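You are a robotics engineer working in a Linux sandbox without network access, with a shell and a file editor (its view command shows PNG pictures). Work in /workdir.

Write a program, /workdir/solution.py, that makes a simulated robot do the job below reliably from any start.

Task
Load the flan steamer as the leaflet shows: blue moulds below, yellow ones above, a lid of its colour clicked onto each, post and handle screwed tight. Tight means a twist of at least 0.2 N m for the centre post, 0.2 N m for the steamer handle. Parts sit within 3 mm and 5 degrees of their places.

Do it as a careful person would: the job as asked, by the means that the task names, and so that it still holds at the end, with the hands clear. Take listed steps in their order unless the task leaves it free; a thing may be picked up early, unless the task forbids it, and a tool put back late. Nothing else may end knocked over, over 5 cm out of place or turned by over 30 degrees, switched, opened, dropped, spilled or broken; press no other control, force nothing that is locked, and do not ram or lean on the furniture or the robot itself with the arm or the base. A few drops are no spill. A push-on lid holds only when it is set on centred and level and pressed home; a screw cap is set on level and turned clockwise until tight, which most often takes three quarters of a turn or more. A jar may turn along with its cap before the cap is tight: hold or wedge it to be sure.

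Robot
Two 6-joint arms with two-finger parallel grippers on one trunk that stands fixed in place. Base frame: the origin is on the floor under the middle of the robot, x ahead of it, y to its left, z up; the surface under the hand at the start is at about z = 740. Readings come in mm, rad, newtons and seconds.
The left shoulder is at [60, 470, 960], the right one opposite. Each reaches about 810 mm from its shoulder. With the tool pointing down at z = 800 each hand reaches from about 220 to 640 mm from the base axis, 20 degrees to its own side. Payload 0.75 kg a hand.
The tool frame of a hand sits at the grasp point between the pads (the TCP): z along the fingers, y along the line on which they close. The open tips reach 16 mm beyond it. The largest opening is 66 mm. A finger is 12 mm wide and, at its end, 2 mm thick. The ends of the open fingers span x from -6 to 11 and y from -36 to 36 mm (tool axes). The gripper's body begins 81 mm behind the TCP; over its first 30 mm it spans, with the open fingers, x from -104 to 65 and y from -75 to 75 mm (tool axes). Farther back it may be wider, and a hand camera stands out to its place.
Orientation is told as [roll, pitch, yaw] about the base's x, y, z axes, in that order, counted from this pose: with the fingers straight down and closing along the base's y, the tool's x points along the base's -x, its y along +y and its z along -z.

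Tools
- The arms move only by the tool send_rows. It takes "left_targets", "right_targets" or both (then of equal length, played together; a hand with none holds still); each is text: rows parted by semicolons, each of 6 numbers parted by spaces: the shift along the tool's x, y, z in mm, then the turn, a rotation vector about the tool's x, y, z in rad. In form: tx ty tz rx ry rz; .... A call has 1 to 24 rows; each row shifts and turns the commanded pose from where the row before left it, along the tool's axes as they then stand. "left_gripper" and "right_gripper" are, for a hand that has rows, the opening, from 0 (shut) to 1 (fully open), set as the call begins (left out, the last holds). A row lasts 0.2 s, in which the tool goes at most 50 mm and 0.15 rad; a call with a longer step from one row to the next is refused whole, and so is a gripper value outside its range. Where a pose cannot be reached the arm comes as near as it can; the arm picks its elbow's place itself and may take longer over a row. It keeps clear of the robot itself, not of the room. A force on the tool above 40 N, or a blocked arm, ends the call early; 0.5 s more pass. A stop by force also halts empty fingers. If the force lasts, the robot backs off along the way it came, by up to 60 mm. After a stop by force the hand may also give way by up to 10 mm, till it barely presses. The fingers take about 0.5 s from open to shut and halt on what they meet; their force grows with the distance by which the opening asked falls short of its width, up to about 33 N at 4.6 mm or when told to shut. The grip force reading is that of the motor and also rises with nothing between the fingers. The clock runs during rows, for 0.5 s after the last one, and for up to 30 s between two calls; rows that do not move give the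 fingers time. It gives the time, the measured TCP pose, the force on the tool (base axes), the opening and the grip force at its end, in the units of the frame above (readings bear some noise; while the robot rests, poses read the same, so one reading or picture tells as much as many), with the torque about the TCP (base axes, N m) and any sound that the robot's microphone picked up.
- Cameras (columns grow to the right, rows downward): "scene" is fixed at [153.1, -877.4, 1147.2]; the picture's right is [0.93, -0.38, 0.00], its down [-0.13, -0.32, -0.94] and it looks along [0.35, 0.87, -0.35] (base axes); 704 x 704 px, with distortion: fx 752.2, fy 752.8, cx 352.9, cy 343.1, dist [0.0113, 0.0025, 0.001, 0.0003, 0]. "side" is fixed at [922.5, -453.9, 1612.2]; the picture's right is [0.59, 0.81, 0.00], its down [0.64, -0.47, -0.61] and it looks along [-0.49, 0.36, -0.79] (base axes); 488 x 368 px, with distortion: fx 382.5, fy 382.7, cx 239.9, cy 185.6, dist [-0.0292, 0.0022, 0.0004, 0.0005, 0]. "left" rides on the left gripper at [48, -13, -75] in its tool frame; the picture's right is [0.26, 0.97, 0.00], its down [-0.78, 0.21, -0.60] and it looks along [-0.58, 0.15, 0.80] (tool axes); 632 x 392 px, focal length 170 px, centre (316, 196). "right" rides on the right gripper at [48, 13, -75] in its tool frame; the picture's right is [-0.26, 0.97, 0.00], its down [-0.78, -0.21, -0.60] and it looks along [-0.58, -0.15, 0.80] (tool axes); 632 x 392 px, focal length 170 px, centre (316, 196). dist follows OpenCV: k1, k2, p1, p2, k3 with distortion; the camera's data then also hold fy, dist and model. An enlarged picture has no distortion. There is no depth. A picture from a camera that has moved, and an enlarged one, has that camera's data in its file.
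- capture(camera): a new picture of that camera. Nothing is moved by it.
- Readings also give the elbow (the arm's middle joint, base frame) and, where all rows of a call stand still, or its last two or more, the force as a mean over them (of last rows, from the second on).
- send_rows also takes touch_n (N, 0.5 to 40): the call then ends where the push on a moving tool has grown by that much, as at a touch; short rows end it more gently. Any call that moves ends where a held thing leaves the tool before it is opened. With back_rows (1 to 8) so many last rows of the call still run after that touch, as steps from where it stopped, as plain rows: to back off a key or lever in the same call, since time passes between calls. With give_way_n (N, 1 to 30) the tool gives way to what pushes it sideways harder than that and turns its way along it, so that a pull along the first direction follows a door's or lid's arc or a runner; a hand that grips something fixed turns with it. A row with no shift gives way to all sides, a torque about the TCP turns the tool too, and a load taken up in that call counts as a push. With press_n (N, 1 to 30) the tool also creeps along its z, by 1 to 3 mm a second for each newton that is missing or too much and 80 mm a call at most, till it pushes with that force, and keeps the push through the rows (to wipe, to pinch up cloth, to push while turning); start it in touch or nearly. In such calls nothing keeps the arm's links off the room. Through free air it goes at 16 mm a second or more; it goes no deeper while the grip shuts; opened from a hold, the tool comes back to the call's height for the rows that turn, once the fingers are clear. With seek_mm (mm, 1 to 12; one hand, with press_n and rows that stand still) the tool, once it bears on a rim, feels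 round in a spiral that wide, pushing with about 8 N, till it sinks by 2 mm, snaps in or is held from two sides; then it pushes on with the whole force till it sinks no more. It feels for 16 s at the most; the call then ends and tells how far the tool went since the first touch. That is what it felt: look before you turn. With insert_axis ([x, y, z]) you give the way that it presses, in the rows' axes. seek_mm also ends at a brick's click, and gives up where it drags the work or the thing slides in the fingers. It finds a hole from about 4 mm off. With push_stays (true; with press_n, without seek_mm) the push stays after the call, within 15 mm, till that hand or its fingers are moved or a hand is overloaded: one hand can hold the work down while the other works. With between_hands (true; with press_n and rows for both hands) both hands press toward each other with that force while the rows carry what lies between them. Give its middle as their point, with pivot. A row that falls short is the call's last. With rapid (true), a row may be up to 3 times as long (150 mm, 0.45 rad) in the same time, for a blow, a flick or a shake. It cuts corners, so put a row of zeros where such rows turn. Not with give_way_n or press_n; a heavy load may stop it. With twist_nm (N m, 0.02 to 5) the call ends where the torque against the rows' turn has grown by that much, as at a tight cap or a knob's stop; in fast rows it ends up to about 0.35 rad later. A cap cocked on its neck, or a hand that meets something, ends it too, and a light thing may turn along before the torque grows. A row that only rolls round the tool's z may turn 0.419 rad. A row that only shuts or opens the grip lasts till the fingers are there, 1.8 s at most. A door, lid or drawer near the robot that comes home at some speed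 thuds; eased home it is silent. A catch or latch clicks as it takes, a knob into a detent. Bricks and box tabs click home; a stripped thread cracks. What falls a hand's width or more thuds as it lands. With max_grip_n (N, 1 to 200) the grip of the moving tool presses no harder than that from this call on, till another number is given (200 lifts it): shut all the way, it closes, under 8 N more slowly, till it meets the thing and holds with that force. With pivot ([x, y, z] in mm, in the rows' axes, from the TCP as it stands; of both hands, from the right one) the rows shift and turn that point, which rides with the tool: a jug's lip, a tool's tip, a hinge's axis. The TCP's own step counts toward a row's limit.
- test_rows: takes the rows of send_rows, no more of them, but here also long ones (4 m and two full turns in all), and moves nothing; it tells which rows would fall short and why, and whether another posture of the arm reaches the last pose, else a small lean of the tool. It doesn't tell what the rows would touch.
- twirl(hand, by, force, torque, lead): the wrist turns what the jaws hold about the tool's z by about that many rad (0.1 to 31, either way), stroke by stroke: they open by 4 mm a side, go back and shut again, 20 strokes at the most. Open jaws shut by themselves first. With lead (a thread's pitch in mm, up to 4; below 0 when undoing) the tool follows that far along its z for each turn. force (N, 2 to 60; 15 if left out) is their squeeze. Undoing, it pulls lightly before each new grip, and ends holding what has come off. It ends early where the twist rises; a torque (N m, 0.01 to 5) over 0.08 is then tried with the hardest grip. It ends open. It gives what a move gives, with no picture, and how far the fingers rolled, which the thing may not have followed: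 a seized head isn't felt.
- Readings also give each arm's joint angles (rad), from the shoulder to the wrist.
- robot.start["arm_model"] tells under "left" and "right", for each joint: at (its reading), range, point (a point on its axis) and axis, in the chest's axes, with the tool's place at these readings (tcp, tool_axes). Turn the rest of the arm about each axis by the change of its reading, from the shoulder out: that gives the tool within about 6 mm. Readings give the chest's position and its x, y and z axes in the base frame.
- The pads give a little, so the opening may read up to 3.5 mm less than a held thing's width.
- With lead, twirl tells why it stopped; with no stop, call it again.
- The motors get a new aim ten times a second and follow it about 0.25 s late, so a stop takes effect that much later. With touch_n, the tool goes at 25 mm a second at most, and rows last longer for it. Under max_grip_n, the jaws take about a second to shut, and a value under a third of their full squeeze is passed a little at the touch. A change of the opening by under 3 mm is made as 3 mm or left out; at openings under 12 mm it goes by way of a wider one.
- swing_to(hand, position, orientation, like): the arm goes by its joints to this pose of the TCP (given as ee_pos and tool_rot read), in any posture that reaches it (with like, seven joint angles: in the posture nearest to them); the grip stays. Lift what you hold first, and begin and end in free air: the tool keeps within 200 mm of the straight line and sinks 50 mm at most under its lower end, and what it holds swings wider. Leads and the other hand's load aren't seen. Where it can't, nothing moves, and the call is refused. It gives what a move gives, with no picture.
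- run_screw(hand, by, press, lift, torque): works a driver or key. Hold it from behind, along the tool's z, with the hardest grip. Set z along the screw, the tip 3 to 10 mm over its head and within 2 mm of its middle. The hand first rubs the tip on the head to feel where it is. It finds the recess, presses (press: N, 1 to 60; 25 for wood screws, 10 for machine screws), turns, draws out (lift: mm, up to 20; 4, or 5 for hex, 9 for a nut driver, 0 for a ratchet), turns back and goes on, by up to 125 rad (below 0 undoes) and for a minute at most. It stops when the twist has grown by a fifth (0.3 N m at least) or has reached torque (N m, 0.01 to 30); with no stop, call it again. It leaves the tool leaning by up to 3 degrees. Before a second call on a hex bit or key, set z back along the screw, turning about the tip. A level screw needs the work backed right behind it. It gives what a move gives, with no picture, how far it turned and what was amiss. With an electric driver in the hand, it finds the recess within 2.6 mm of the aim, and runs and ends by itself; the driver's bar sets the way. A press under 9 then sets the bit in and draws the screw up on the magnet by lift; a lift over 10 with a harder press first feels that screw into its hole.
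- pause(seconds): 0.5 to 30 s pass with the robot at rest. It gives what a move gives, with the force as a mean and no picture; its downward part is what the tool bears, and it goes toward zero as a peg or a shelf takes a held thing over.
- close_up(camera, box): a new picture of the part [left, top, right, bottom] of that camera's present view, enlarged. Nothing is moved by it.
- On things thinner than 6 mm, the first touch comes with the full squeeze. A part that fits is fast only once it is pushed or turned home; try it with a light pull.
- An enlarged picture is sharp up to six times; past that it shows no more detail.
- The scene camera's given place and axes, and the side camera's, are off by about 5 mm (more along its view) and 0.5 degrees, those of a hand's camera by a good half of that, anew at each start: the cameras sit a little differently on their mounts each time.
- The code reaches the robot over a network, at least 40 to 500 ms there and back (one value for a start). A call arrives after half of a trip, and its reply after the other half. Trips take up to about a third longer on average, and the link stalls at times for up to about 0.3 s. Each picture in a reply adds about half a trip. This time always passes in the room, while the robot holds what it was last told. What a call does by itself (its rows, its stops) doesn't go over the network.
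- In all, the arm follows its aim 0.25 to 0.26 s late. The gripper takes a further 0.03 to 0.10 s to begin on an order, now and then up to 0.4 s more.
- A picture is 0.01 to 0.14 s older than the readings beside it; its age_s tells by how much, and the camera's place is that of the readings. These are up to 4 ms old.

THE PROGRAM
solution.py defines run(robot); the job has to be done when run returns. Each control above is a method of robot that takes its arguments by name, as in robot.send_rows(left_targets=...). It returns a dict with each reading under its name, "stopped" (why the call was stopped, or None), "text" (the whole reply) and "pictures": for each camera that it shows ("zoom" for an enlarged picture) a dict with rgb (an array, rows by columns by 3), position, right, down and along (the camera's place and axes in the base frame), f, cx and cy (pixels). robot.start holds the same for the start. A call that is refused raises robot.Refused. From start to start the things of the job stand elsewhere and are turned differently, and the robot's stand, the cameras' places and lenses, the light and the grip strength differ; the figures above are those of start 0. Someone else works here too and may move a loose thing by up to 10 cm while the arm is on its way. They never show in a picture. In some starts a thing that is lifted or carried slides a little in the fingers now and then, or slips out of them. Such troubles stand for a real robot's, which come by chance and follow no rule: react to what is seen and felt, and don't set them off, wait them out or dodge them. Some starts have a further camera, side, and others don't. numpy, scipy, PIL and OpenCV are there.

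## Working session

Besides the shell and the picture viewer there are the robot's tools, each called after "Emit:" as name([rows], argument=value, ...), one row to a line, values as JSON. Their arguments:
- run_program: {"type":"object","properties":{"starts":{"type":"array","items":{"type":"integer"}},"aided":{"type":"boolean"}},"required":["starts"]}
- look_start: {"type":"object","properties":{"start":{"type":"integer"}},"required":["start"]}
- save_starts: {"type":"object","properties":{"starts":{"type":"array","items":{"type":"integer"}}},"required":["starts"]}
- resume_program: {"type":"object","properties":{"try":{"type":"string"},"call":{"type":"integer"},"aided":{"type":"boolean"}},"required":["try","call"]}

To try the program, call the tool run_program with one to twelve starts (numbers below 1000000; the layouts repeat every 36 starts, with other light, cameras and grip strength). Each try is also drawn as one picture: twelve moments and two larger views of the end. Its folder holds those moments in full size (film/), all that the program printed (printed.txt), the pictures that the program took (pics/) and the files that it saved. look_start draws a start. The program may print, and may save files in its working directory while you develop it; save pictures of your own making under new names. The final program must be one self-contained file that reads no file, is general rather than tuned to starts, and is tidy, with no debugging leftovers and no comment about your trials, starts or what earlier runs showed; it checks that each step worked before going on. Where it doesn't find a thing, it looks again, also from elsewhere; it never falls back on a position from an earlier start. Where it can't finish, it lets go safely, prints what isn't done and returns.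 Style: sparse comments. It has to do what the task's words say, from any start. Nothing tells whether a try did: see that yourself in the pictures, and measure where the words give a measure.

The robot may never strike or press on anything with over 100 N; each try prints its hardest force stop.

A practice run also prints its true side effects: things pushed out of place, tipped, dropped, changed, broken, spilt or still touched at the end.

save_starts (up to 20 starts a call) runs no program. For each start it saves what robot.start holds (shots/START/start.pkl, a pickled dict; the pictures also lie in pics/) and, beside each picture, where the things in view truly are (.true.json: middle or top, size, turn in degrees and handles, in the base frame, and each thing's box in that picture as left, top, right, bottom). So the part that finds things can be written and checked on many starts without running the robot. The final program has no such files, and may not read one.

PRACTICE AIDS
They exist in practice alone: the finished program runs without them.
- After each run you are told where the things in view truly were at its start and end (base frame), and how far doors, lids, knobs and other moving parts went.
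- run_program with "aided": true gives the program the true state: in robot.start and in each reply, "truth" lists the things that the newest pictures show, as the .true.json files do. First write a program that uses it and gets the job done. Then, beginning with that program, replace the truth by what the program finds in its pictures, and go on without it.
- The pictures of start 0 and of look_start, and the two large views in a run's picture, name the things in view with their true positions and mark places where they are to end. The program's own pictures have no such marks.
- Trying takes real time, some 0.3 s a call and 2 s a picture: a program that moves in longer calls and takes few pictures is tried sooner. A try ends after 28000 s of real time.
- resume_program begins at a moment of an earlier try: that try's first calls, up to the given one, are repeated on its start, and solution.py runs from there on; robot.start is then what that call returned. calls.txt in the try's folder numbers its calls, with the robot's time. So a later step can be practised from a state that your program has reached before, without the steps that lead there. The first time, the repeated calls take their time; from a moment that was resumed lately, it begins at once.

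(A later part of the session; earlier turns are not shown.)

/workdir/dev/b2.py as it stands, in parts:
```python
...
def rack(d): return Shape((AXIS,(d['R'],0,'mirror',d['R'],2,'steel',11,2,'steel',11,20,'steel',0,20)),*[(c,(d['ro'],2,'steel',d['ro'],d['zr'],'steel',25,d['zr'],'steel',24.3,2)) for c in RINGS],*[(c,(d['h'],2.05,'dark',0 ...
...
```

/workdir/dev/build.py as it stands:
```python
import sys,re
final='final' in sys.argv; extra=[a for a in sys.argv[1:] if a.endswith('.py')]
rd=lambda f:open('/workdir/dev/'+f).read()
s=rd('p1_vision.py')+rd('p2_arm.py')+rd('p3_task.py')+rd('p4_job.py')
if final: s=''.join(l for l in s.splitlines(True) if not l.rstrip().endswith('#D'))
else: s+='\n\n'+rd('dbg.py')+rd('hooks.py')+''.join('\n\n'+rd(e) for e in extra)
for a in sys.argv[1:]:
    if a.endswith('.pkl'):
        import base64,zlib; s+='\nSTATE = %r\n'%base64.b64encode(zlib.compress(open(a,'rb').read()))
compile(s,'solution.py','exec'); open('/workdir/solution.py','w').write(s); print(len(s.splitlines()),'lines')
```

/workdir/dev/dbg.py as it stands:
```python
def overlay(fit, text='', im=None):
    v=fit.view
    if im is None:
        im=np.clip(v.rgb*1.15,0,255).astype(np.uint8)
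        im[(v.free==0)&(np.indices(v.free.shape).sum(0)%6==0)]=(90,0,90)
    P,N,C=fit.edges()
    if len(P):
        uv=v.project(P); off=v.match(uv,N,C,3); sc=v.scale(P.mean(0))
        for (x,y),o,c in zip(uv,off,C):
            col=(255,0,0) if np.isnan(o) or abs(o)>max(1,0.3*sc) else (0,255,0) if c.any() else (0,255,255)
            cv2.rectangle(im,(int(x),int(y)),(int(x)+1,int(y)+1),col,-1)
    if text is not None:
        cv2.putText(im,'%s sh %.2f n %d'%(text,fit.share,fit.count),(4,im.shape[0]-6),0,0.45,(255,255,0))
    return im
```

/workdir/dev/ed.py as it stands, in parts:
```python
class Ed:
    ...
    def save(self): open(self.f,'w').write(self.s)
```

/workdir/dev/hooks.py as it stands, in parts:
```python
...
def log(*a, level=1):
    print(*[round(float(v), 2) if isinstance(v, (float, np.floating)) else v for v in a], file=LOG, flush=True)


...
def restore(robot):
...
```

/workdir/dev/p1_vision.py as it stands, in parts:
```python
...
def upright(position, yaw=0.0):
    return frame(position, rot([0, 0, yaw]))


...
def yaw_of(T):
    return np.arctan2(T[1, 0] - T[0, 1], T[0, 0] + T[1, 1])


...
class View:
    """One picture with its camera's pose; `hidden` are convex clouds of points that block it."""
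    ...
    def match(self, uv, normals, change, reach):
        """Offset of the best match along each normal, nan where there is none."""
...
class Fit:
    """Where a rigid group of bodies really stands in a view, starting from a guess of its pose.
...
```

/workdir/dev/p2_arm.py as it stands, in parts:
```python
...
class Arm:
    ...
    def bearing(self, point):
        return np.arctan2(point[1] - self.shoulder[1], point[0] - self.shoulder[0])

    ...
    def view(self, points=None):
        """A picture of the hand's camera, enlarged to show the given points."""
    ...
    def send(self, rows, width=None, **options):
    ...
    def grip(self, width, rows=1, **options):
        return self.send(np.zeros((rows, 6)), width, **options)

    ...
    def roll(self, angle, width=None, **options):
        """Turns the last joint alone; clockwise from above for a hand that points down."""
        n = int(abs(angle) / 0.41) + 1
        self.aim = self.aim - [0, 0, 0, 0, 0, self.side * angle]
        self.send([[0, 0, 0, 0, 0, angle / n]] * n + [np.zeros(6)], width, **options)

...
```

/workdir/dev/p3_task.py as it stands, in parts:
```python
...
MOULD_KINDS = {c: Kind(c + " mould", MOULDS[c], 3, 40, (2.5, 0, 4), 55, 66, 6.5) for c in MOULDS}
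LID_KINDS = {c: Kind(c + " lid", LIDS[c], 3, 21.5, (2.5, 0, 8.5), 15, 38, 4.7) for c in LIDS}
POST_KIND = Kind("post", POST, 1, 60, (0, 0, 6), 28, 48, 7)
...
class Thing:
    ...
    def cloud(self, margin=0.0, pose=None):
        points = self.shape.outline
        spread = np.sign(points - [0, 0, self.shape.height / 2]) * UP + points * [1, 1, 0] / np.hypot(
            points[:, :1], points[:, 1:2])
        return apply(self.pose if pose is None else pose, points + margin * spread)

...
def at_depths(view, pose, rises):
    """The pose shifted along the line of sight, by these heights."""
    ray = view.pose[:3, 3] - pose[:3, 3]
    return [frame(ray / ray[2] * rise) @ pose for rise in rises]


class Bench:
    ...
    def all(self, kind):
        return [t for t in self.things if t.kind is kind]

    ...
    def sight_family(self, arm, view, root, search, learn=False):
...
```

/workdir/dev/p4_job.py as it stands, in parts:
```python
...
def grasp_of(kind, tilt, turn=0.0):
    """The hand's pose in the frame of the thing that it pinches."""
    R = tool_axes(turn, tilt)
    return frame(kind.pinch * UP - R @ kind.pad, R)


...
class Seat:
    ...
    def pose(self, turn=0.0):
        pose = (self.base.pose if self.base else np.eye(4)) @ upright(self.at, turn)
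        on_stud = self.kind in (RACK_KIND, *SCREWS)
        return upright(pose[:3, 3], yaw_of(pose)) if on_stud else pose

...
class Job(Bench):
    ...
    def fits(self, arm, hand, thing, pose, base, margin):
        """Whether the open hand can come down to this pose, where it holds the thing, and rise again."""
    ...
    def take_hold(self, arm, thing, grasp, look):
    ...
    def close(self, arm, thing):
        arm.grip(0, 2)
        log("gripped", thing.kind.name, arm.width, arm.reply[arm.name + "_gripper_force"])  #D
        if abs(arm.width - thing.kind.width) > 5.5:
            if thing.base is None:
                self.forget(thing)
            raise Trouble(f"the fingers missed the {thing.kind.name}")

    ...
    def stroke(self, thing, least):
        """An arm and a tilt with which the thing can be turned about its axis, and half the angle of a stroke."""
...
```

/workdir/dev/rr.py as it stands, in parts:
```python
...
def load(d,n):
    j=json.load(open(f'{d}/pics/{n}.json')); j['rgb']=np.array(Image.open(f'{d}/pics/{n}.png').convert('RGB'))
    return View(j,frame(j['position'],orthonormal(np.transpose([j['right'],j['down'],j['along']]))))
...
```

```bash
cd /workdir/runs; for d in 023_start* 022_start1 022_start2 022_start4; do echo == $d; python - $d <<'E'
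import sys,re
L=open(sys.argv[1]+'/log.txt').read().split('\n')
ev=''
for l in L:
    if l.startswith(('MOUNT','ALIGN','RELAY')): ev=' '.join(l.split()[:2])
    if l.startswith('TIGHTEN'): ev=l
    if 'stroke' in l and 'stopped' in l: ev+=' '+l[3:50]
    if 'twists' in l: ev+=l
    if l.startswith('TRUTH'):
        s=' '.join(re.findall(r'(?:post|rack|pan)\([^)]*\)',l))
        if ev.startswith(('TIGHTEN','MOUNT handle','MOUNT post')): print(ev[:120].ljust(120),s)
E
done 2>&1 | cut -c1-300
```

```text
== 023_start0
MOUNT post                                                                                                               pan(440.0 80.0 740.0 y-90.0 t0.0) rack(441.0 80.0 758.0 y30.0 t0.0) post(440.0 80.0 782.0 y-109.0 t0.0)
TIGHTEN left 0.0 2.75 stroke 22.0 -0.18 [0.02, 0.2, -0.47] [-1.6  0.4   twists [0.49, 0.49]                              pan(440.0 80.0 740.0 y-90.0 t0.0) rack(441.0 80.0 758.0 y30.0 t0.0) post(440.0 80.0 782.0 y-109.0 t0.0)
MOUNT handle                                                                                                             pan(439.0 81.0 740.0 y-90.0 t0.0) rack(439.0 79.0 846.0 y-86.0 t0.0) rack(440.0 81.0 758.0 y30.0 t0.0) post(439.0 81.0 778.0 y-134.0 t0.0)
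TIGHTEN left 0.0 2.75 stroke 22.0 -0.81 [0.0, -0.07, -0.27] [-0.3  1.   twists [0.34, 0.36, 0.33, 0.37, 0.46]            pan(439.0 81.0 740.0 y-90.0 t0.0) rack(439.0 79.0 846.0 y-86.0 t0.0) rack(440.0 81.0 758.0 y30.0 t0.0) post(439.0 81.0 778.0 y-134.0 t0.0)
== 023_start11
MOUNT post                                                                                                               pan(440.0 80.0 740.0 y-90.0 t0.0) rack(441.0 80.0 758.0 y30.0 t0.0) post(440.0 80.0 782.0 y-101.0 t0.0)
TIGHTEN left 0.0 2.75 stroke 22.0 0.04 [-0.03, 0.17, -0.33] [-0.4 -0.   twists [0.43, 0.47]                              pan(440.0 80.0 740.0 y-90.0 t0.0) rack(441.0 80.0 758.0 y30.0 t0.0) post(440.0 80.0 782.0 y-101.0 t0.0)
MOUNT handle                                                                                                             pan(439.0 80.0 740.0 y-90.0 t0.0) rack(439.0 79.0 846.0 y-88.0 t0.0) rack(440.0 80.0 758.0 y30.0 t0.0) post(439.0 80.0 778.0 y-121.0 t0.0)
TIGHTEN left 0.0 2.75 stroke 22.0 -0.36 [0.05, 0.15, -0.27] [-0.8  1.   twists [0.26, 0.26, 0.43, 0.4]                   pan(439.0 80.0 740.0 y-90.0 t0.0) rack(439.0 79.0 846.0 y-88.0 t0.0) rack(440.0 80.0 758.0 y30.0 t0.0) post(439.0 80.0 778.0 y-121.0 t0.0)
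== 023_start14
MOUNT post                                                                                                               pan(439.0 81.0 740.0 y-90.0 t0.0) rack(440.0 80.0 758.0 y32.0 t0.0) post(439.0 81.0 782.0 y-101.0 t0.0)
TIGHTEN left 0.0 2.75 stroke 22.0 -0.07 [-0.14, 0.05, -0.55] [-1.8  2   twists [0.42, 0.43]                              pan(439.0 81.0 740.0 y-90.0 t0.0) rack(440.0 80.0 758.0 y32.0 t0.0) post(439.0 81.0 782.0 y-101.0 t0.0)
MOUNT handle                                                                                                             pan(438.0 81.0 740.0 y-90.0 t0.0) rack(437.0 81.0 846.0 y154.0 t0.0) rack(439.0 81.0 758.0 y31.0 t0.0) post(438.0 81.0 778.0 y-128.0 t0.0)
TIGHTEN left 0.0 2.75 stroke 22.0 -0.4 [0.06, 0.0, -0.49] [-1.3  1.2    twists [0.3, 0.23, 0.21, 0.34, 0.4, 0.43]        pan(438.0 81.0 740.0 y-90.0 t0.0) rack(437.0 81.0 846.0 y154.0 t0.0) rack(439.0 81.0 758.0 y31.0 t0.0) post(438.0 81.0 778.0 y-128.0 t0.0)
== 023_start17
MOUNT post                                                                                                               pan(439.0 81.0 740.0 y-90.0 t0.0) rack(441.0 81.0 758.0 y32.0 t0.0) post(439.0 81.0 782.0 y-98.0 t0.0)
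TIGHTEN left 0.0 2.75 stroke 22.0 0.07 [-0.01, 0.16, -0.31] [-2.1  2.   twists [0.41, 0.45]                              pan(439.0 81.0 740.0 y-90.0 t0.0) rack(441.0 81.0 758.0 y32.0 t0.0) post(439.0 81.0 782.0 y-98.0 t0.0)
MOUNT handle                                                                                                             pan(437.0 83.0 740.0 y-91.0 t0.0) rack(436.0 82.0 846.0 y-89.0 t0.0) rack(438.0 83.0 758.0 y31.0 t0.0) post(437.0 83.0 778.0 y-117.0 t0.0)
TIGHTEN left 0.0 2.75 stroke 22.0 -0.18 [-0.1, -0.02, -0.34] [-0.9  0   twists [0.38, 0.45]                              pan(437.0 83.0 740.0 y-91.0 t0.0) rack(436.0 82.0 846.0 y-89.0 t0.0) rack(438.0 83.0 758.0 y31.0 t0.0) post(437.0 83.0 778.0 y-117.0 t0.0)
== 023_start3
MOUNT post                                                                                                               pan(439.0 130.0 740.0 y-90.0 t0.0) rack(441.0 131.0 758.0 y31.0 t0.0) post(439.0 130.0 782.0 y-99.0 t0.0)
TIGHTEN left 0.0 2.75 stroke 22.0 -0.09 [-0.06, 0.14, -0.6] [-1.7 -0.   twists [0.42, 0.41]                              pan(439.0 130.0 740.0 y-90.0 t0.0) rack(441.0 131.0 758.0 y31.0 t0.0) post(439.0 130.0 782.0 y-99.0 t0.0)
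MOUNT handle                                                                                                             pan(438.0 131.0 740.0 y-90.0 t0.0) rack(438.0 132.0 846.0 y31.0 t0.0) rack(440.0 131.0 758.0 y31.0 t0.0) post(438.0 131.0 778.0 y-128.0 t0.0)
TIGHTEN left 0.0 2.75 stroke 22.0 0.04 [-0.23, 0.25, -0.31] [-0.1 -0.   twists [0.35, 0.37, 0.39]                        pan(438.0 131.0 740.0 y-90.0 t0.0) rack(438.0 132.0 846.0 y31.0 t0.0) rack(440.0 131.0 758.0 y31.0 t0.0) post(438.0 131.0 778.0 y-128.0 t0.0)
== 023_start5
MOUNT post                                                                                                               pan(440.0 80.0 740.0 y-90.0 t0.0) rack(440.0 79.0 758.0 y-87.0 t0.0) post(440.0 80.0 782.0 y-105.0 t0.0)
TIGHTEN left 0.0 2.75 stroke 22.0 -0.08 [-0.12, 0.21, -0.51] [-0.2  0   twists [0.47, 0.41]                              pan(440.0 80.0 740.0 y-90.0 t0.0) rack(440.0 79.0 758.0 y-87.0 t0.0) post(440.0 80.0 782.0 y-105.0 t0.0)
MOUNT handle                                                                                                             pan(438.0 81.0 740.0 y-90.0 t0.0) rack(438.0 79.0 846.0 y-87.0 t0.0) rack(438.0 79.0 758.0 y-87.0 t0.0) post(438.0 81.0 778.0 y-130.0 t0.0)
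TIGHTEN left 0.0 2.75 stroke 22.0 -0.44 [0.03, -0.26, -0.3] [-0.2  0.   twists [0.33, 0.47, 0.37]                        pan(438.0 81.0 740.0 y-90.0 t0.0) rack(438.0 79.0 846.0 y-87.0 t0.0) rack(438.0 79.0 758.0 y-87.0 t0.0) post(438.0 81.0 778.0 y-130.0 t0.0)
== 023_start6
MOUNT post                                                                                                               pan(440.0 80.0 740.0 y-90.0 t0.0) rack(440.0 80.0 758.0 y150.0 t0.0)
MOUNT post                                                                                                               pan(440.0 80.0 740.0 y-90.0 t0.0) rack(440.0 80.0 758.0 y150.0 t0.0)
MOUNT post                                                                                                               pan(440.0 80.0 740.0 y-90.0 t0.0) rack(440.0 80.0 758.0 y150.0 t0.0) post(381.0 68.0 759.0 y-89.0 t90.0)
MOUNT post                                                                                                               pan(440.0 80.0 740.0 y-90.0 t0.0) rack(440.0 80.0 758.0 y150.0 t0.0) post(381.0 68.0 759.0 y-89.0 t90.0)
MOUNT post                                                                                                               pan(440.0 80.0 740.0 y-90.0 t0.0) rack(440.0 80.0 758.0 y150.0 t0.0) post(381.0 68.0 759.0 y-89.0 t90.0)
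MOUNT post                                                                                                               pan(440.0 80.0 740.0 y-90.0 t0.0) rack(440.0 80.0 758.0 y150.0 t0.0) post(381.0 68.0 759.0 y-89.0 t90.0)
== 023_start7
MOUNT post                                                                                                               pan(439.0 81.0 740.0 y-90.0 t0.0) rack(441.0 81.0 758.0 y32.0 t0.0) post(439.0 81.0 782.0 y-108.0 t0.0)
TIGHTEN left 0.0 2.75 stroke 22.0 -0.17 [-0.02, 0.12, -0.62] [-1.7  1   twists [0.61, 0.47]                              pan(439.0 81.0 740.0 y-90.0 t0.0) rack(441.0 81.0 758.0 y32.0 t0.0) post(439.0 81.0 782.0 y-108.0 t0.0)
MOUNT handle                                                                                                             pan(438.0 81.0 740.0 y-90.0 t0.0) rack(439.0 80.0 846.0 y-86.0 t0.0) rack(439.0 81.0 758.0 y32.0 t0.0) post(438.0 81.0 778.0 y-136.0 t0.0)
TIGHTEN left 0.0 2.75 stroke 22.0 -0.45 [0.07, -0.23, -0.39] [-0.4  0   twists [0.38, 0.46]                              pan(438.0 81.0 740.0 y-90.0 t0.0) rack(439.0 80.0 846.0 y-86.0 t0.0) rack(439.0 81.0 758.0 y32.0 t0.0) post(438.0 81.0 778.0 y-136.0 t0.0)
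== 023_start8
MOUNT post                                                                                                               pan(440.0 80.0 740.0 y-90.0 t0.0) rack(441.0 80.0 758.0 y32.0 t0.0) post(440.0 80.0 782.0 y-100.0 t0.0)
TIGHTEN left 0.0 2.75 stroke 22.0 -0.05 [-0.2, 0.45, -0.25] [-2.5  2.   twists [0.21, 0.27, 0.3, 0.39, 0.44]             pan(440.0 80.0 740.0 y-90.0 t0.0) rack(441.0 80.0 758.0 y32.0 t0.0) post(440.0 80.0 782.0 y-100.0 t0.0)
MOUNT handle                                                                                                             pan(437.0 82.0 740.0 y-91.0 t0.0) rack(438.0 83.0 846.0 y32.0 t0.0) rack(438.0 82.0 758.0 y31.0 t0.0) post(437.0 82.0 778.0 y-119.0 t0.0)
TIGHTEN left 0.0 2.75 stroke 22.0 -0.07 [0.19, -0.21, -0.34] [-0.2  0   twists [0.33, 0.37, 0.36]                        pan(437.0 82.0 740.0 y-91.0 t0.0) rack(438.0 83.0 846.0 y32.0 t0.0) rack(438.0 82.0 758.0 y31.0 t0.0) post(437.0 82.0 778.0 y-119.0 t0.0)
== 023_start9
MOUNT post                                                                                                               pan(490.0 30.0 740.0 y-90.0 t0.0) rack(490.0 29.0 758.0 y-89.0 t0.0) post(490.0 30.0 782.0 y-109.0 t0.0)
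TIGHTEN left 25.0 1.0 stroke 20.0 0.03 [-0.27, 0.13, -0.27] [-2.9  0.   twists [0.31, 0.31, 0.34, 0.34, 0.31, 0.31, 0.37 pan(490.0 30.0 740.0 y-90.0 t0.0) rack(490.0 29.0 758.0 y-89.0 t0.0) post(490.0 30.0 782.0 y-109.0 t0.0)
MOUNT handle                                                                                                             pan(490.0 31.0 740.0 y-90.0 t0.0) rack(491.0 31.0 846.0 y36.0 t0.0) rack(490.0 29.0 758.0 y-89.0 t0.0) post(490.0 31.0 778.0 y-130.0 t0.0)
TIGHTEN left 35.0 1.0 stroke 20.0 -0.18 [-0.1, 0.18, -0.26] [-2.4  1.   twists [0.25, 0.26, 0.32, 0.3, 0.28, 0.35, 0.35, pan(490.0 31.0 740.0 y-90.0 t0.0) rack(491.0 31.0 846.0 y36.0 t0.0) rack(490.0 29.0 758.0 y-89.0 t0.0) post(490.0 31.0 778.0 y-130.0 t0.0)
== 022_start1
MOUNT post                                                                                                               pan(440.0 181.0 740.0 y-90.0 t0.0) rack(441.0 181.0 758.0 y32.0 t0.0) post(440.0 181.0 782.0 y-76.0 t0.0)
TIGHTEN left 0.0 2.75 stroke 22.0 -0.15 [0.0, 0.08, -0.51] [-1.8 -0.7   twists [0.42, 0.47]                              pan(440.0 181.0 740.0 y-90.0 t0.0) rack(441.0 181.0 758.0 y32.0 t0.0) post(440.0 181.0 782.0 y-76.0 t0.0)
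TIGHTEN left 0.0 2.75 stroke 22.0 -0.15 [0.0, 0.08, -0.51] [-1.8 -0.7   twists [0.42, 0.47]                              pan(440.0 181.0 740.0 y-90.0 t0.0) rack(441.0 181.0 758.0 y32.0 t0.0) post(440.0 181.0 782.0 y-76.0 t0.0)
MOUNT handle                                                                                                             pan(437.0 181.0 740.0 y-90.0 t0.0) rack(438.0 181.0 846.0 y-90.0 t0.0) rack(438.0 181.0 758.0 y32.0 t0.0) post(437.0 181.0 778.0 y-102.0 t0.0)
TIGHTEN left 0.0 2.75 stroke 22.0 -0.11 [-0.19, 0.32, -0.46] [-0.9 -1   twists [0.48, 0.51]                              pan(437.0 181.0 740.0 y-90.0 t0.0) rack(438.0 181.0 846.0 y-90.0 t0.0) rack(438.0 181.0 758.0 y32.0 t0.0) post(437.0 181.0 778.0 y-102.0 t0.0)
== 022_start2
MOUNT post                                                                                                               pan(440.0 80.0 740.0 y-90.0 t0.0) rack(440.0 81.0 758.0 y31.0 t0.0) post(440.0 80.0 782.0 y-91.0 t0.0)
TIGHTEN left 0.0 2.75 stroke 22.0 -0.14 [-0.06, 0.28, -0.41] [-1.2 -0   twists [0.47, 0.41]                              pan(440.0 80.0 740.0 y-90.0 t0.0) rack(440.0 81.0 758.0 y31.0 t0.0) post(440.0 80.0 782.0 y-91.0 t0.0)
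MOUNT handle                                                                                                             pan(438.0 81.0 740.0 y-90.0 t0.0) rack(438.0 80.0 846.0 y-89.0 t0.0) rack(438.0 81.0 758.0 y31.0 t0.0) post(438.0 81.0 778.0 y-113.0 t0.0)
TIGHTEN left 0.0 2.75 stroke 22.0 -0.13 [-0.14, 0.25, -0.36] [ 0.1 -0   twists [0.38, 0.39]                              pan(438.0 81.0 740.0 y-90.0 t0.0) rack(438.0 80.0 846.0 y-89.0 t0.0) rack(438.0 81.0 758.0 y31.0 t0.0) post(438.0 81.0 778.0 y-113.0 t0.0)
== 022_start4
MOUNT post                                                                                                               pan(439.0 180.0 740.0 y-90.0 t0.0) rack(441.0 180.0 758.0 y33.0 t0.0) post(439.0 180.0 782.0 y-105.0 t0.0)
TIGHTEN left 0.0 2.75 stroke 22.0 -0.01 [-0.11, 0.1, -0.28] [-0.5 -0.   twists [0.35, 0.29, 0.3, 0.33, 0.41, 0.43]       pan(439.0 180.0 740.0 y-90.0 t0.0) rack(441.0 180.0 758.0 y33.0 t0.0) post(439.0 180.0 782.0 y-105.0 t0.0)
MOUNT handle                                                                                                             pan(438.0 180.0 740.0 y-90.0 t0.0) rack(438.0 179.0 846.0 y-88.0 t0.0) rack(439.0 181.0 758.0 y32.0 t0.0) post(438.0 180.0 778.0 y-126.0 t0.0)
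TIGHTEN left 0.0 2.75 stroke 22.0 -0.16 [0.02, -0.1, -0.29] [-0.4 -1.   twists [0.36, 0.41]                              pan(438.0 180.0 740.0 y-90.0 t0.0) rack(438.0 179.0 846.0 y-88.0 t0.0) rack(439.0 181.0 758.0 y32.0 t0.0) post(438.0 180.0 778.0 y-126.0 t0.0)
```

```bash
cd /workdir/runs; grep -h "TEXT" 02*/log.txt | grep -o "heard[^]]*\]" | sed 's/[0-9.]\+//g' | sort | uniq -c | sort -rn | head; grep -B1 "TIGHTEN" 023_start11/log.txt | cut -c1-100; for d in 02[23]*; do echo $d $(grep "   slid" $d/log.txt | python -c "
import sys,re,numpy as np
A=np.array([[float(v) for v in re.findall(r'-?\d+\.?\d*',l)][:6] for l in sys.stdin]).reshape(-1,6); print(len(A), (np.abs(A[:,2])>1.5).sum(), A[np.abs(A[:,2])>1.5,2])"); done
```

```text
    110 heard: snap']
    110 heard']
MARK setting a post in its place call 296 t 334.6 {'swing_to': (2, 2), 'send_rows': (162, 426), 'cap
TIGHTEN left 0.0 2.75
--
MARK setting a handle in its place call 578 t 677.6 {'swing_to': (3, 3), 'send_rows': (339, 999), 'c
TIGHTEN left 0.0 2.75
022_start1 96 0 []
022_start11 16 0 []
022_start14 99 2 [2.2 1.8]
022_start17 51 1 [-1.7]
022_start2 102 0 []
022_start4 90 3 [-2.3 -1.8 -1.8]
022_start6 103 0 []
022_start9 48 1 [-2.8]
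023_start0 109 1 [-1.7]
023_start11 99 1 [-1.6]
023_start14 106 0 []
023_start17 101 0 []
023_start3 105 0 []
023_start5 103 0 []
023_start6 59 2 [-1.6 2.5]
023_start7 105 1 [-1.6]
023_start8 101 1 [-3.7]
023_start9 108 0 []
```

```bash
cd /workdir/dev; cat > x8.py <<'E'
def run(robot):
    job = restore(robot); self = job
    screw = job.all(POST_KIND)[0]; rack, kind = screw.base, screw.kind
    arm, tilt, half = self.stroke(screw, 0)
    def look(search):
        self.sight_family(arm, arm.view(np.r_[rack.cloud(search), screw.cloud(5)]), rack, search)
        screw.pose = upright(screw.at, yaw_of(screw.pose))
    def truth():
        r = job.robot.close_up(camera="scene", box=[250, 200, 450, 400]); r = job.robot.capture(camera="left")
        return " ".join("%s z%.2f y%.1f" % (t["name"].split()[-1], t["foot_top_z"][0], t["yaw"]) for t in r["truth"] if t["name"].split()[-1] in ("post", "pan"))
    self.take_hold(arm, screw, grasp_of(kind, tilt, arm.bearing(screw.at) - yaw_of(screw.pose)), look)
    gape = kind.width + 13
    tq = lambda: (round(arm.q[5], 3), arm.reply["left_ft_torque"][2], arm.reply["stopped"], arm.reply.get("heard"))
    for k in range(3):
        arm.roll(arm.q[5] - half, gape); log("back", tq()); self.close(arm, screw); arm.roll(arm.q[5] + half, twist_nm=0.15); log("fast", tq(), truth()); arm.grip(gape)
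    arm.roll(arm.q[5] - half, gape); self.close(arm, screw); arm.roll(1.6); log("fast", tq(), truth())
    for k in range(4):
        arm.aim = arm.aim - [0, 0, 0, 0, 0, 1.0]
        arm.send([[0, 0, 0, 0, 0, 0.05]] * 20, twist_nm=0.1); log("slow", tq(), truth())
        if arm.reply["stopped"]: break
    for k in range(24):
        arm.roll(0.045); log("step", tq(), truth())
    arm.grip(gape); log("open", tq(), truth())
E
python build.py full.py x8.py ../runs/023_start11/state296.pkl
```

```text
1913 lines
```

Emit:
resume_program(try="023_start11", call=296, aided=true)

```text
start 11: the program ran to its end; ended at 420 s after 110 calls; force stops 0; side effects: none; picture: runs/024_start11/film.png
truly, at the start (base frame, mm): steamer pan middle [440.0, 80.0, 764.0], turned -90.0 degrees; flan rack middle [552.0, 390.0, 750.0], turned -3.0 degrees; flan mould middle [429.0, 242.0, 762.0], turned -72.0 degrees; flan mould middle [338.0, -190.0, 762.0], turned -6.0 degrees; flan mould middle [594.0, 164.0, 762.0], turned 18.0 degrees; flan rack middle [513.0, -186.0, 750.0], turned -3.0 degrees; flan mould middle [334.0, -86.0, 762.0], turned -59.0 degrees; flan mould middle [322.0, 279.0, 762.0], turned -98.0 degrees; flan mould middle [317.0, -419.0, 762.0], turned 70.0 degrees; flan lid middle [463.0, -390.0, 752.0], turned -127.0 degrees; flan lid middle [428.0, 580.0, 752.0], turned -40.0 degrees; flan lid middle [590.0, -346.0, 752.0], turned -17.0 degrees; centre post middle [602.0, 78.0, 803.0], turned -92.0 degrees; flan lid middle [371.0, 464.0, 752.0], turned -170.0 degrees; flan lid middle [338.0, -313.0, 752.0], turned -78.0 degrees; flan lid middle [644.0, 539.0, 752.0], turned 145.0 degrees
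truly, at the end (base frame, mm): steamer pan middle [440.0, 80.0, 764.0], turned -90.0 degrees; flan rack middle [552.0, 390.0, 750.0], turned -3.0 degrees; flan mould middle [491.0, 80.0, 783.0], turned -82.0 degrees; flan mould middle [414.0, 34.0, 783.0], turned 4.0 degrees; flan mould middle [416.0, 124.0, 783.0], turned -3.0 degrees; flan rack middle [441.0, 80.0, 768.0], turned 30.0 degrees; flan mould middle [334.0, -86.0, 762.0], turned -59.0 degrees; flan mould middle [322.0, 279.0, 762.0], turned -98.0 degrees; flan mould middle [317.0, -419.0, 762.0], turned 70.0 degrees; flan lid middle [416.0, 124.0, 813.0], turned -54.0 degrees; flan lid middle [491.0, 80.0, 813.0], turned -99.0 degrees; flan lid middle [414.0, 34.0, 813.0], turned 27.0 degrees; centre post middle [440.0, 80.0, 827.0], turned -132.0 degrees; flan lid middle [371.0, 464.0, 752.0], turned -170.0 degrees; flan lid middle [338.0, -313.0, 752.0], turned -78.0 degrees; flan lid middle [644.0, 539.0, 752.0], turned 145.0 degrees
```

```bash
cd /workdir/runs; grep "^back\|^fast\|^slow\|^step\|^open" 024_start11/log.txt | sed 's/np.float64//' | cut -c1-200
```

```text
back ((2.744), -0.06, None, None)
fast ((-2.737), 0.13, None, None) pan z740.00 y-90.0 post z781.00 y-55.0
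back ((2.738), -0.09, None, None)
fast ((-2.74), 0.15, None, None) pan z740.00 y-90.0 post z780.00 y-9.0
back ((2.738), -0.05, None, None)
fast ((-2.733), 0.12, None, None) pan z740.00 y-90.0 post z778.00 y37.0
fast ((1.155), 0.11, None, None) pan z740.00 y-90.0 post z778.00 y-54.0
slow ((0.157), 0.25, None, None) pan z740.00 y-90.0 post z778.00 y-111.0
slow ((0.019), -0.17, 'stopped in row 4 (left hand): the torque grew by the amount asked; the commanded pose is now the measured one', None) pan z740.00 y-90.0 post z778.00 y-119.0
step ((0.0), 0.42, None, None) pan z740.00 y-90.0 post z778.00 y-120.0
step ((-0.037), 0.48, None, None) pan z740.00 y-90.0 post z778.00 y-122.0
step ((-0.075), 0.53, None, None) pan z740.00 y-90.0 post z778.00 y-124.0
step ((-0.122), 0.63, None, None) pan z740.00 y-90.0 post z778.00 y-127.0
step ((-0.166), 0.48, None, None) pan z740.00 y-90.0 post z778.00 y-128.0
step ((-0.22), 0.46, None, None) pan z740.00 y-90.0 post z778.00 y-128.0
step ((-0.262), 0.43, None, None) pan z740.00 y-90.0 post z778.00 y-128.0
step ((-0.307), 0.38, None, None) pan z740.00 y-90.0 post z778.00 y-128.0
step ((-0.354), 0.34, None, None) pan z740.00 y-90.0 post z778.00 y-129.0
step ((-0.401), 0.33, None, None) pan z740.00 y-90.0 post z778.00 y-129.0
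step ((-0.443), 0.42, None, None) pan z740.00 y-90.0 post z778.00 y-129.0
step ((-0.487), 0.51, None, None) pan z740.00 y-90.0 post z778.00 y-129.0
step ((-0.527), 0.54, None, None) pan z740.00 y-90.0 post z778.00 y-130.0
step ((-0.572), 0.6, None, None) pan z740.00 y-90.0 post z778.00 y-130.0
step ((-0.616), 0.48, None, None) pan z740.00 y-90.0 post z778.00 y-130.0
step ((-0.661), 0.51, None, None) pan z740.00 y-90.0 post z778.00 y-130.0
step ((-0.709), 0.49, None, None) pan z740.00 y-90.0 post z778.00 y-131.0
step ((-0.754), 0.46, None, None) pan z740.00 y-90.0 post z778.00 y-131.0
step ((-0.803), 0.39, None, None) pan z740.00 y-90.0 post z778.00 y-131.0
step ((-0.857), 0.36, None, None) pan z740.00 y-90.0 post z778.00 y-131.0
step ((-0.89), 0.45, None, None) pan z740.00 y-90.0 post z778.00 y-131.0
step ((-0.934), 0.55, None, None) pan z740.00 y-90.0 post z778.00 y-132.0
step ((-0.976), 0.61, None, None) pan z740.00 y-90.0 post z778.00 y-132.0
step ((-1.03), 0.5, None, None) pan z740.00 y-90.0 post z778.00 y-132.0
open ((-1.042), 0.09, None, None) pan z740.00 y-90.0 post z778.00 y-132.0
```

```bash
cd /workdir/runs; cat 023_start{0,3,5,7,8,9,11,14,17}/log.txt | python -c "
import sys,re,numpy as np,collections
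D=collections.defaultdict(list)
for l in sys.stdin:
    m=re.match(r'  v\d+ (\D+?)( [-\d.]+)? \| .* sh ([\d.]+) n (\d+)',l)
    if m: D[m[1].replace('blue ','').replace('yellow ','')].append((float(m[3]),int(m[4])))
for k,v in sorted(D.items()):
    v=np.array(v); print(k.ljust(16),len(v),np.percentile(v[:,0],[0,2,10,50]).round(2),np.percentile(v[:,1],[0,10,50]).round())
"
```

```text
check handle     9 [0.84 0.84 0.85 0.87] [75. 75. 92.]
check mould      54 [0.74 0.81 0.84 0.89] [203. 212. 232.]
check post       9 [0.76 0.77 0.79 0.85] [109. 112. 148.]
check rack       18 [0.82 0.83 0.84 0.88] [213. 231. 266.]
family pan       27 [0.   0.   0.   0.87] [  0.   0. 276.]
family rack      986 [0.   0.62 0.71 0.83] [  0. 209. 282.]
found handle     16 [0.06 0.08 0.11 0.8 ] [44. 59. 84.]
found lid        100 [0.18 0.24 0.33 0.97] [26. 59. 90.]
found mould      74 [0.07 0.21 0.29 0.91] [ 70. 108. 182.]
found rack       42 [0.03 0.03 0.04 0.16] [135. 208. 316.]
held handle      72 [0.62 0.63 0.66 0.74] [ 80.  81. 100.]
held lid         361 [0.73 0.81 0.89 0.95] [ 82.  95. 107.]
held mould       337 [0.35 0.76 0.83 0.92] [164. 187. 221.]
held post        51 [0.57 0.64 0.68 0.78] [108. 110. 116.]
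held rack        116 [0.76 0.77 0.79 0.89] [120. 136. 193.]
pan              36 [0.72 0.73 0.8  0.83] [305. 344. 362.]
post by stand    9 [0.49 0.53 0.71 0.83] [ 94.  98. 106.]
settled          360 [0.59 0.66 0.73 0.84] [146. 249. 362.]
sight handle     43 [0.69 0.73 0.78 0.88] [ 60.  68. 142.]
sight lid        157 [0.84 0.88 0.91 0.96] [142. 148. 194.]
sight mould      116 [0.13 0.78 0.9  0.94] [199. 214. 334.]
sight post       22 [0.39 0.39 0.42 0.73] [ 86.  88. 162.]
sight rack       41 [0.8  0.8  0.85 0.91] [179. 196. 236.]
```

```bash
cd /workdir/dev; cat rr.py; ls ../runs/023_start6/pics | head -8; cat ../runs/023_start6/pics/$(ls ../runs/023_start6/pics | grep "zoom.json" | head -1); cat ed.py
```

```text
import json,sys
exec(open('p1_vision.py').read()); exec(open('dbg.py').read())
from PIL import Image
def load(d,n):
    j=json.load(open(f'{d}/pics/{n}.json')); j['rgb']=np.array(Image.open(f'{d}/pics/{n}.png').convert('RGB'))
    return View(j,frame(j['position'],orthonormal(np.transpose([j['right'],j['down'],j['along']]))))
def best(v,at):
    fs=[Fit(v,g,alone(RACK),(),(15,15,0.1,0.2),32,60*DEG) for dz in(-15,0,15) for g in [upright(np.array(at)+[0,0,dz])]]
    f=max(fs,key=lambda f:f.share*f.count)
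    for _ in range(2): f=Fit(v,f.pose,alone(RACK),(),(15,15,0.1,0.2),3)
    return f
if __name__=='__main__':
  out=[]
  for d,n,at in [('../runs/021_start1','119_zoom',(440,185,758)),('../runs/021_start1','117_zoom',(440,185,758))]:
    v=load(d,n); f=best(v,at); print(f.pose[:3,3],lean_of(f.pose)/DEG,f.share,f.count)
    for z in (9.5,):
        g=np.mgrid[-90:90:0.25,-90:90:0.25].reshape(2,-1).T
        uv=v.project(apply(f.pose,np.c_[g,np.full(len(g),z)])).reshape(720,720,2).astype(np.float32)
        im=cv2.remap(v.rgb,uv,None,cv2.INTER_CUBIC); im=np.clip((im-90)*2.2,0,255).astype(np.uint8)
        for c,r in [(c,r) for c in RINGS for r in (25,27.8)]+[((0,0),82),((0,0),11)]:
            for a in np.arange(0,360,6)*DEG:
                p=(np.array(c[:2])+polar(r,a)[:2]+90)*4; cv2.circle(im,(int(round(p[1])),int(round(p[0]))),1,(255,0,0),-1)
        out.append(im)
  Image.fromarray(np.hstack(out)).save('m.png')
000_left.json
000_left.png
000_right.json
000_right.png
000_scene.json
000_scene.png
000_side.json
000_side.png
{"position": [355.3, 173.1, 1071.1], "right": [0.5028, 0.8628, -0.0526], "down": [0.5976, -0.3031, 0.7423], "along": [0.6245, -0.4047, -0.668], "f": 342.0, "cx": 376.3, "cy": 394.0, "age_s": 0.105}class Ed:
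    def __init__(self,f): self.f=f; self.s=open(f).read()
    def sub(self,a,b):
        assert self.s.count(a)==1,(self.s.count(a),a)
        self.s=self.s.replace(a,b); return self
    def cut(self,a,b,new):
        assert self.s.count(a)==1,(self.s.count(a),a)
        i=self.s.index(a); j=self.s.index(b,i+1); self.s=self.s[:i]+new+self.s[j:]; return self
    def save(self): open(self.f,'w').write(self.s)
```

```bash
cd /workdir/dev; cat > rf.py <<'E'
"""Offline replay of logged fits."""
import json,glob,pickle,sys
for f in ('p1_vision.py','p2_arm.py','p3_task.py','p4_job.py','dbg.py'): exec(open('/workdir/dev/'+f).read())
from PIL import Image
np.set_printoptions(linewidth=220, suppress=True, precision=1)
def log(*a,**k): pass
def show(*a): pass
KIND={k.name:k for k in [v for v in list(globals().values()) if isinstance(v,Kind)]+[*MOULD_KINDS.values(),*LID_KINDS.values()]}
_J={}
def records(d):
    d='/workdir/runs/'+d; out=[]
    with open(d+'/fits.pkl','rb') as f:
        while True:
            try: r=pickle.load(f); r['dir']=d; out.append(r)
            except EOFError: return out
def view_of(r):
    d=r['dir']
    if d not in _J: _J[d]=[(p,json.load(open(p))) for p in sorted(glob.glob(d+'/pics/*.json')) if 'true' not in p]
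    pos,f,cx,cy=r['src']
    p,j=min(_J[d],key=lambda pj:np.abs(np.array(pj[1]['position'])-pos).sum()+abs(pj[1].get('f',0)-f)+abs(pj[1]['cx']-cx)+abs(pj[1]['cy']-cy))
    j=dict(j,rgb=np.array(Image.open(p[:-5]+'.png').convert('RGB')))
    return View(j,r['args'][3],r['hidden'])
def bodies(L): return [(KIND[n].shape,p) for n,p in L]
def sheet(ims,cols=3,out='/workdir/dev/m.png',scale=1):
    ims=list(ims); ims+=[np.zeros_like(ims[0])]*(-len(ims)%cols)
    im=np.vstack([np.hstack(ims[i:i+cols]) for i in range(0,len(ims),cols)])
    Image.fromarray(cv2.resize(im,None,fx=scale,fy=scale,interpolation=cv2.INTER_AREA)).save(out)
E
cat > g1.py <<'E'
exec(open('rf.py').read())
ims=[]
for s in (0,3,5,6,7,8,9,11,14,17):
    for r in records('023_start%d'%s):
        if r['name'] in('sight post',):
            v=view_of(r); pose,a,k,_=r['args']
            fs=[Fit(v,g,bodies(r['parts']),bodies(r['others']),spread=(6,4,0.005,0.05),search=k['search']) for g in at_depths(v,pose,(0,-6,6,12))]
            f=max(fs,key=lambda f:f.share)
            print(s,r['n'],k['search'],'old %.2f'%r['share'],r['pose'][:3,3],['%.2f z%.0f'%(g.share,g.pose[2,3]) for g in fs],f.pose[:3,3])
            if f.share<0.7: ims.append(overlay(f,'%d %d'%(s,r['n'])))
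sheet(ims[:9])
E
python g1.py
```

```text
0 180 9 old 0.74 [635.  109.9 751.3] ['0.72 z751', '0.76 z746', '0.37 z755', '0.32 z762'] [638.5 108.8 746.5]
0 181 6 old 0.66 [634.8 109.6 752. ] ['0.66 z752', '0.64 z748', '0.40 z758', '0.27 z765'] [634.9 109.6 751.9]
3 155 9 old 0.73 [646.1 169.  750.3] ['0.77 z750', '0.72 z750', '0.41 z761', '0.39 z764'] [646.  169.  750.4]
3 157 6 old 0.80 [645.3 169.3 751.3] ['0.81 z751', '0.75 z748', '0.43 z758', '0.38 z766'] [645.3 169.3 751.2]
5 160 9 old 0.75 [598.1  95.3 751.1] ['0.80 z750', '0.84 z747', '0.76 z751', '0.61 z754'] [600.7  94.1 747.1]
5 161 6 old 0.67 [598.2  95.5 752.9] ['0.67 z753', '0.69 z749', '0.36 z756', '0.27 z764'] [601.6  94.2 749. ]
6 169 9 old 0.92 [584.8 102.4 747.7] ['0.90 z747', '0.90 z747', '0.88 z750', '0.60 z755'] [584.9 102.3 747.3]
6 171 6 old 0.72 [582.7 104.  752.9] ['0.74 z753', '0.67 z749', '0.42 z755', '0.23 z765'] [582.7 104.  752.9]
6 172 6 old 0.77 [582.8 103.7 753.7] ['0.77 z754', '0.71 z750', '0.77 z754', '0.31 z765'] [582.7 103.7 753.8]
6 174 9 old 0.88 [588.  104.1 748.4] ['0.89 z749', '0.51 z741', '0.89 z749', '0.87 z749'] [587.7 104.3 748.9]
6 176 6 old 0.33 [590.  103.6 743.7] ['0.36 z745', '0.30 z739', '0.68 z749', '0.76 z753'] [585.5 105.  753.1]
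6 178 9 old 0.83 [587.9 104.2 747.4] ['0.84 z748', '0.83 z748', '0.84 z748', '0.83 z750'] [587.7 104.3 747.8]
6 180 6 old 0.36 [588.9 102.9 744.4] ['0.45 z750', '0.29 z739', '0.71 z749', '0.78 z753'] [585.  104.1 752.6]
7 150 9 old 0.91 [583.9 122.8 746.9] ['0.91 z747', '0.90 z746', '0.91 z747', '0.47 z757'] [583.9 122.9 746.8]
7 151 6 old 0.73 [581.1 123.9 751.6] ['0.75 z752', '0.69 z748', '0.71 z748', '0.25 z764'] [581.1 123.9 751.6]
8 153 9 old 0.93 [584.   97.4 747.6] ['0.92 z747', '0.92 z747', '0.91 z747', '0.69 z752'] [584.1  97.3 747.4]
8 155 6 old 0.72 [581.2  99.2 753.5] ['0.74 z753', '0.68 z750', '0.76 z753', '0.23 z765'] [581.6  99.1 753. ]
8 156 6 old 0.68 [581.2  99.8 753. ] ['0.69 z753', '0.65 z748', '0.64 z751', '0.21 z764'] [581.2  99.8 752.9]
9 171 30 old 0.39 [659.4  87.6 752.7] ['0.40 z752', '0.39 z751', '0.39 z753', '0.20 z766'] [659.9  87.4 752. ]
9 172 6 old 0.42 [657.4  88.3 754.8] ['0.42 z755', '0.29 z750', '0.40 z757', '0.26 z762'] [657.3  88.3 754.8]
9 173 6 old 0.40 [657.5  88.9 754. ] ['0.40 z754', '0.34 z752', '0.37 z757', '0.38 z757'] [657.5  88.9 754. ]
9 174 6 old 0.43 [657.5  88.4 754.4] ['0.42 z754', '0.31 z752', '0.35 z757', '0.35 z757'] [657.5  88.4 754.5]
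11 149 9 old 0.79 [602.1  88.4 750.3] ['0.79 z750', '0.81 z750', '0.78 z750', '0.39 z762'] [602.3  88.3 750.1]
11 151 6 old 0.68 [600.7  89.6 754.7] ['0.68 z755', '0.67 z753', '0.25 z759', '0.27 z765'] [600.7  89.6 754.7]
14 168 9 old 0.89 [606.7 165.2 750.9] ['0.89 z751', '0.89 z750', '0.89 z751', '0.63 z753'] [606.7 165.2 750.9]
14 170 6 old 0.85 [606.3 166.  752.6] ['0.84 z753', '0.85 z753', '0.85 z753', '0.38 z768'] [606.3 166.  752.6]
17 174 9 old 0.87 [590.2 144.1 747.6] ['0.87 z747', '0.85 z747', '0.90 z748', '0.49 z757'] [589.9 144.1 747.8]
17 176 6 old 0.74 [587.7 145.  751.8] ['0.74 z752', '0.64 z748', '0.38 z755', '0.27 z762'] [587.7 145.  751.8]
17 177 6 old 0.73 [587.9 145.7 752. ] ['0.75 z752', '0.66 z748', '0.26 z760', '0.26 z763'] [588.  145.7 751.9]
```

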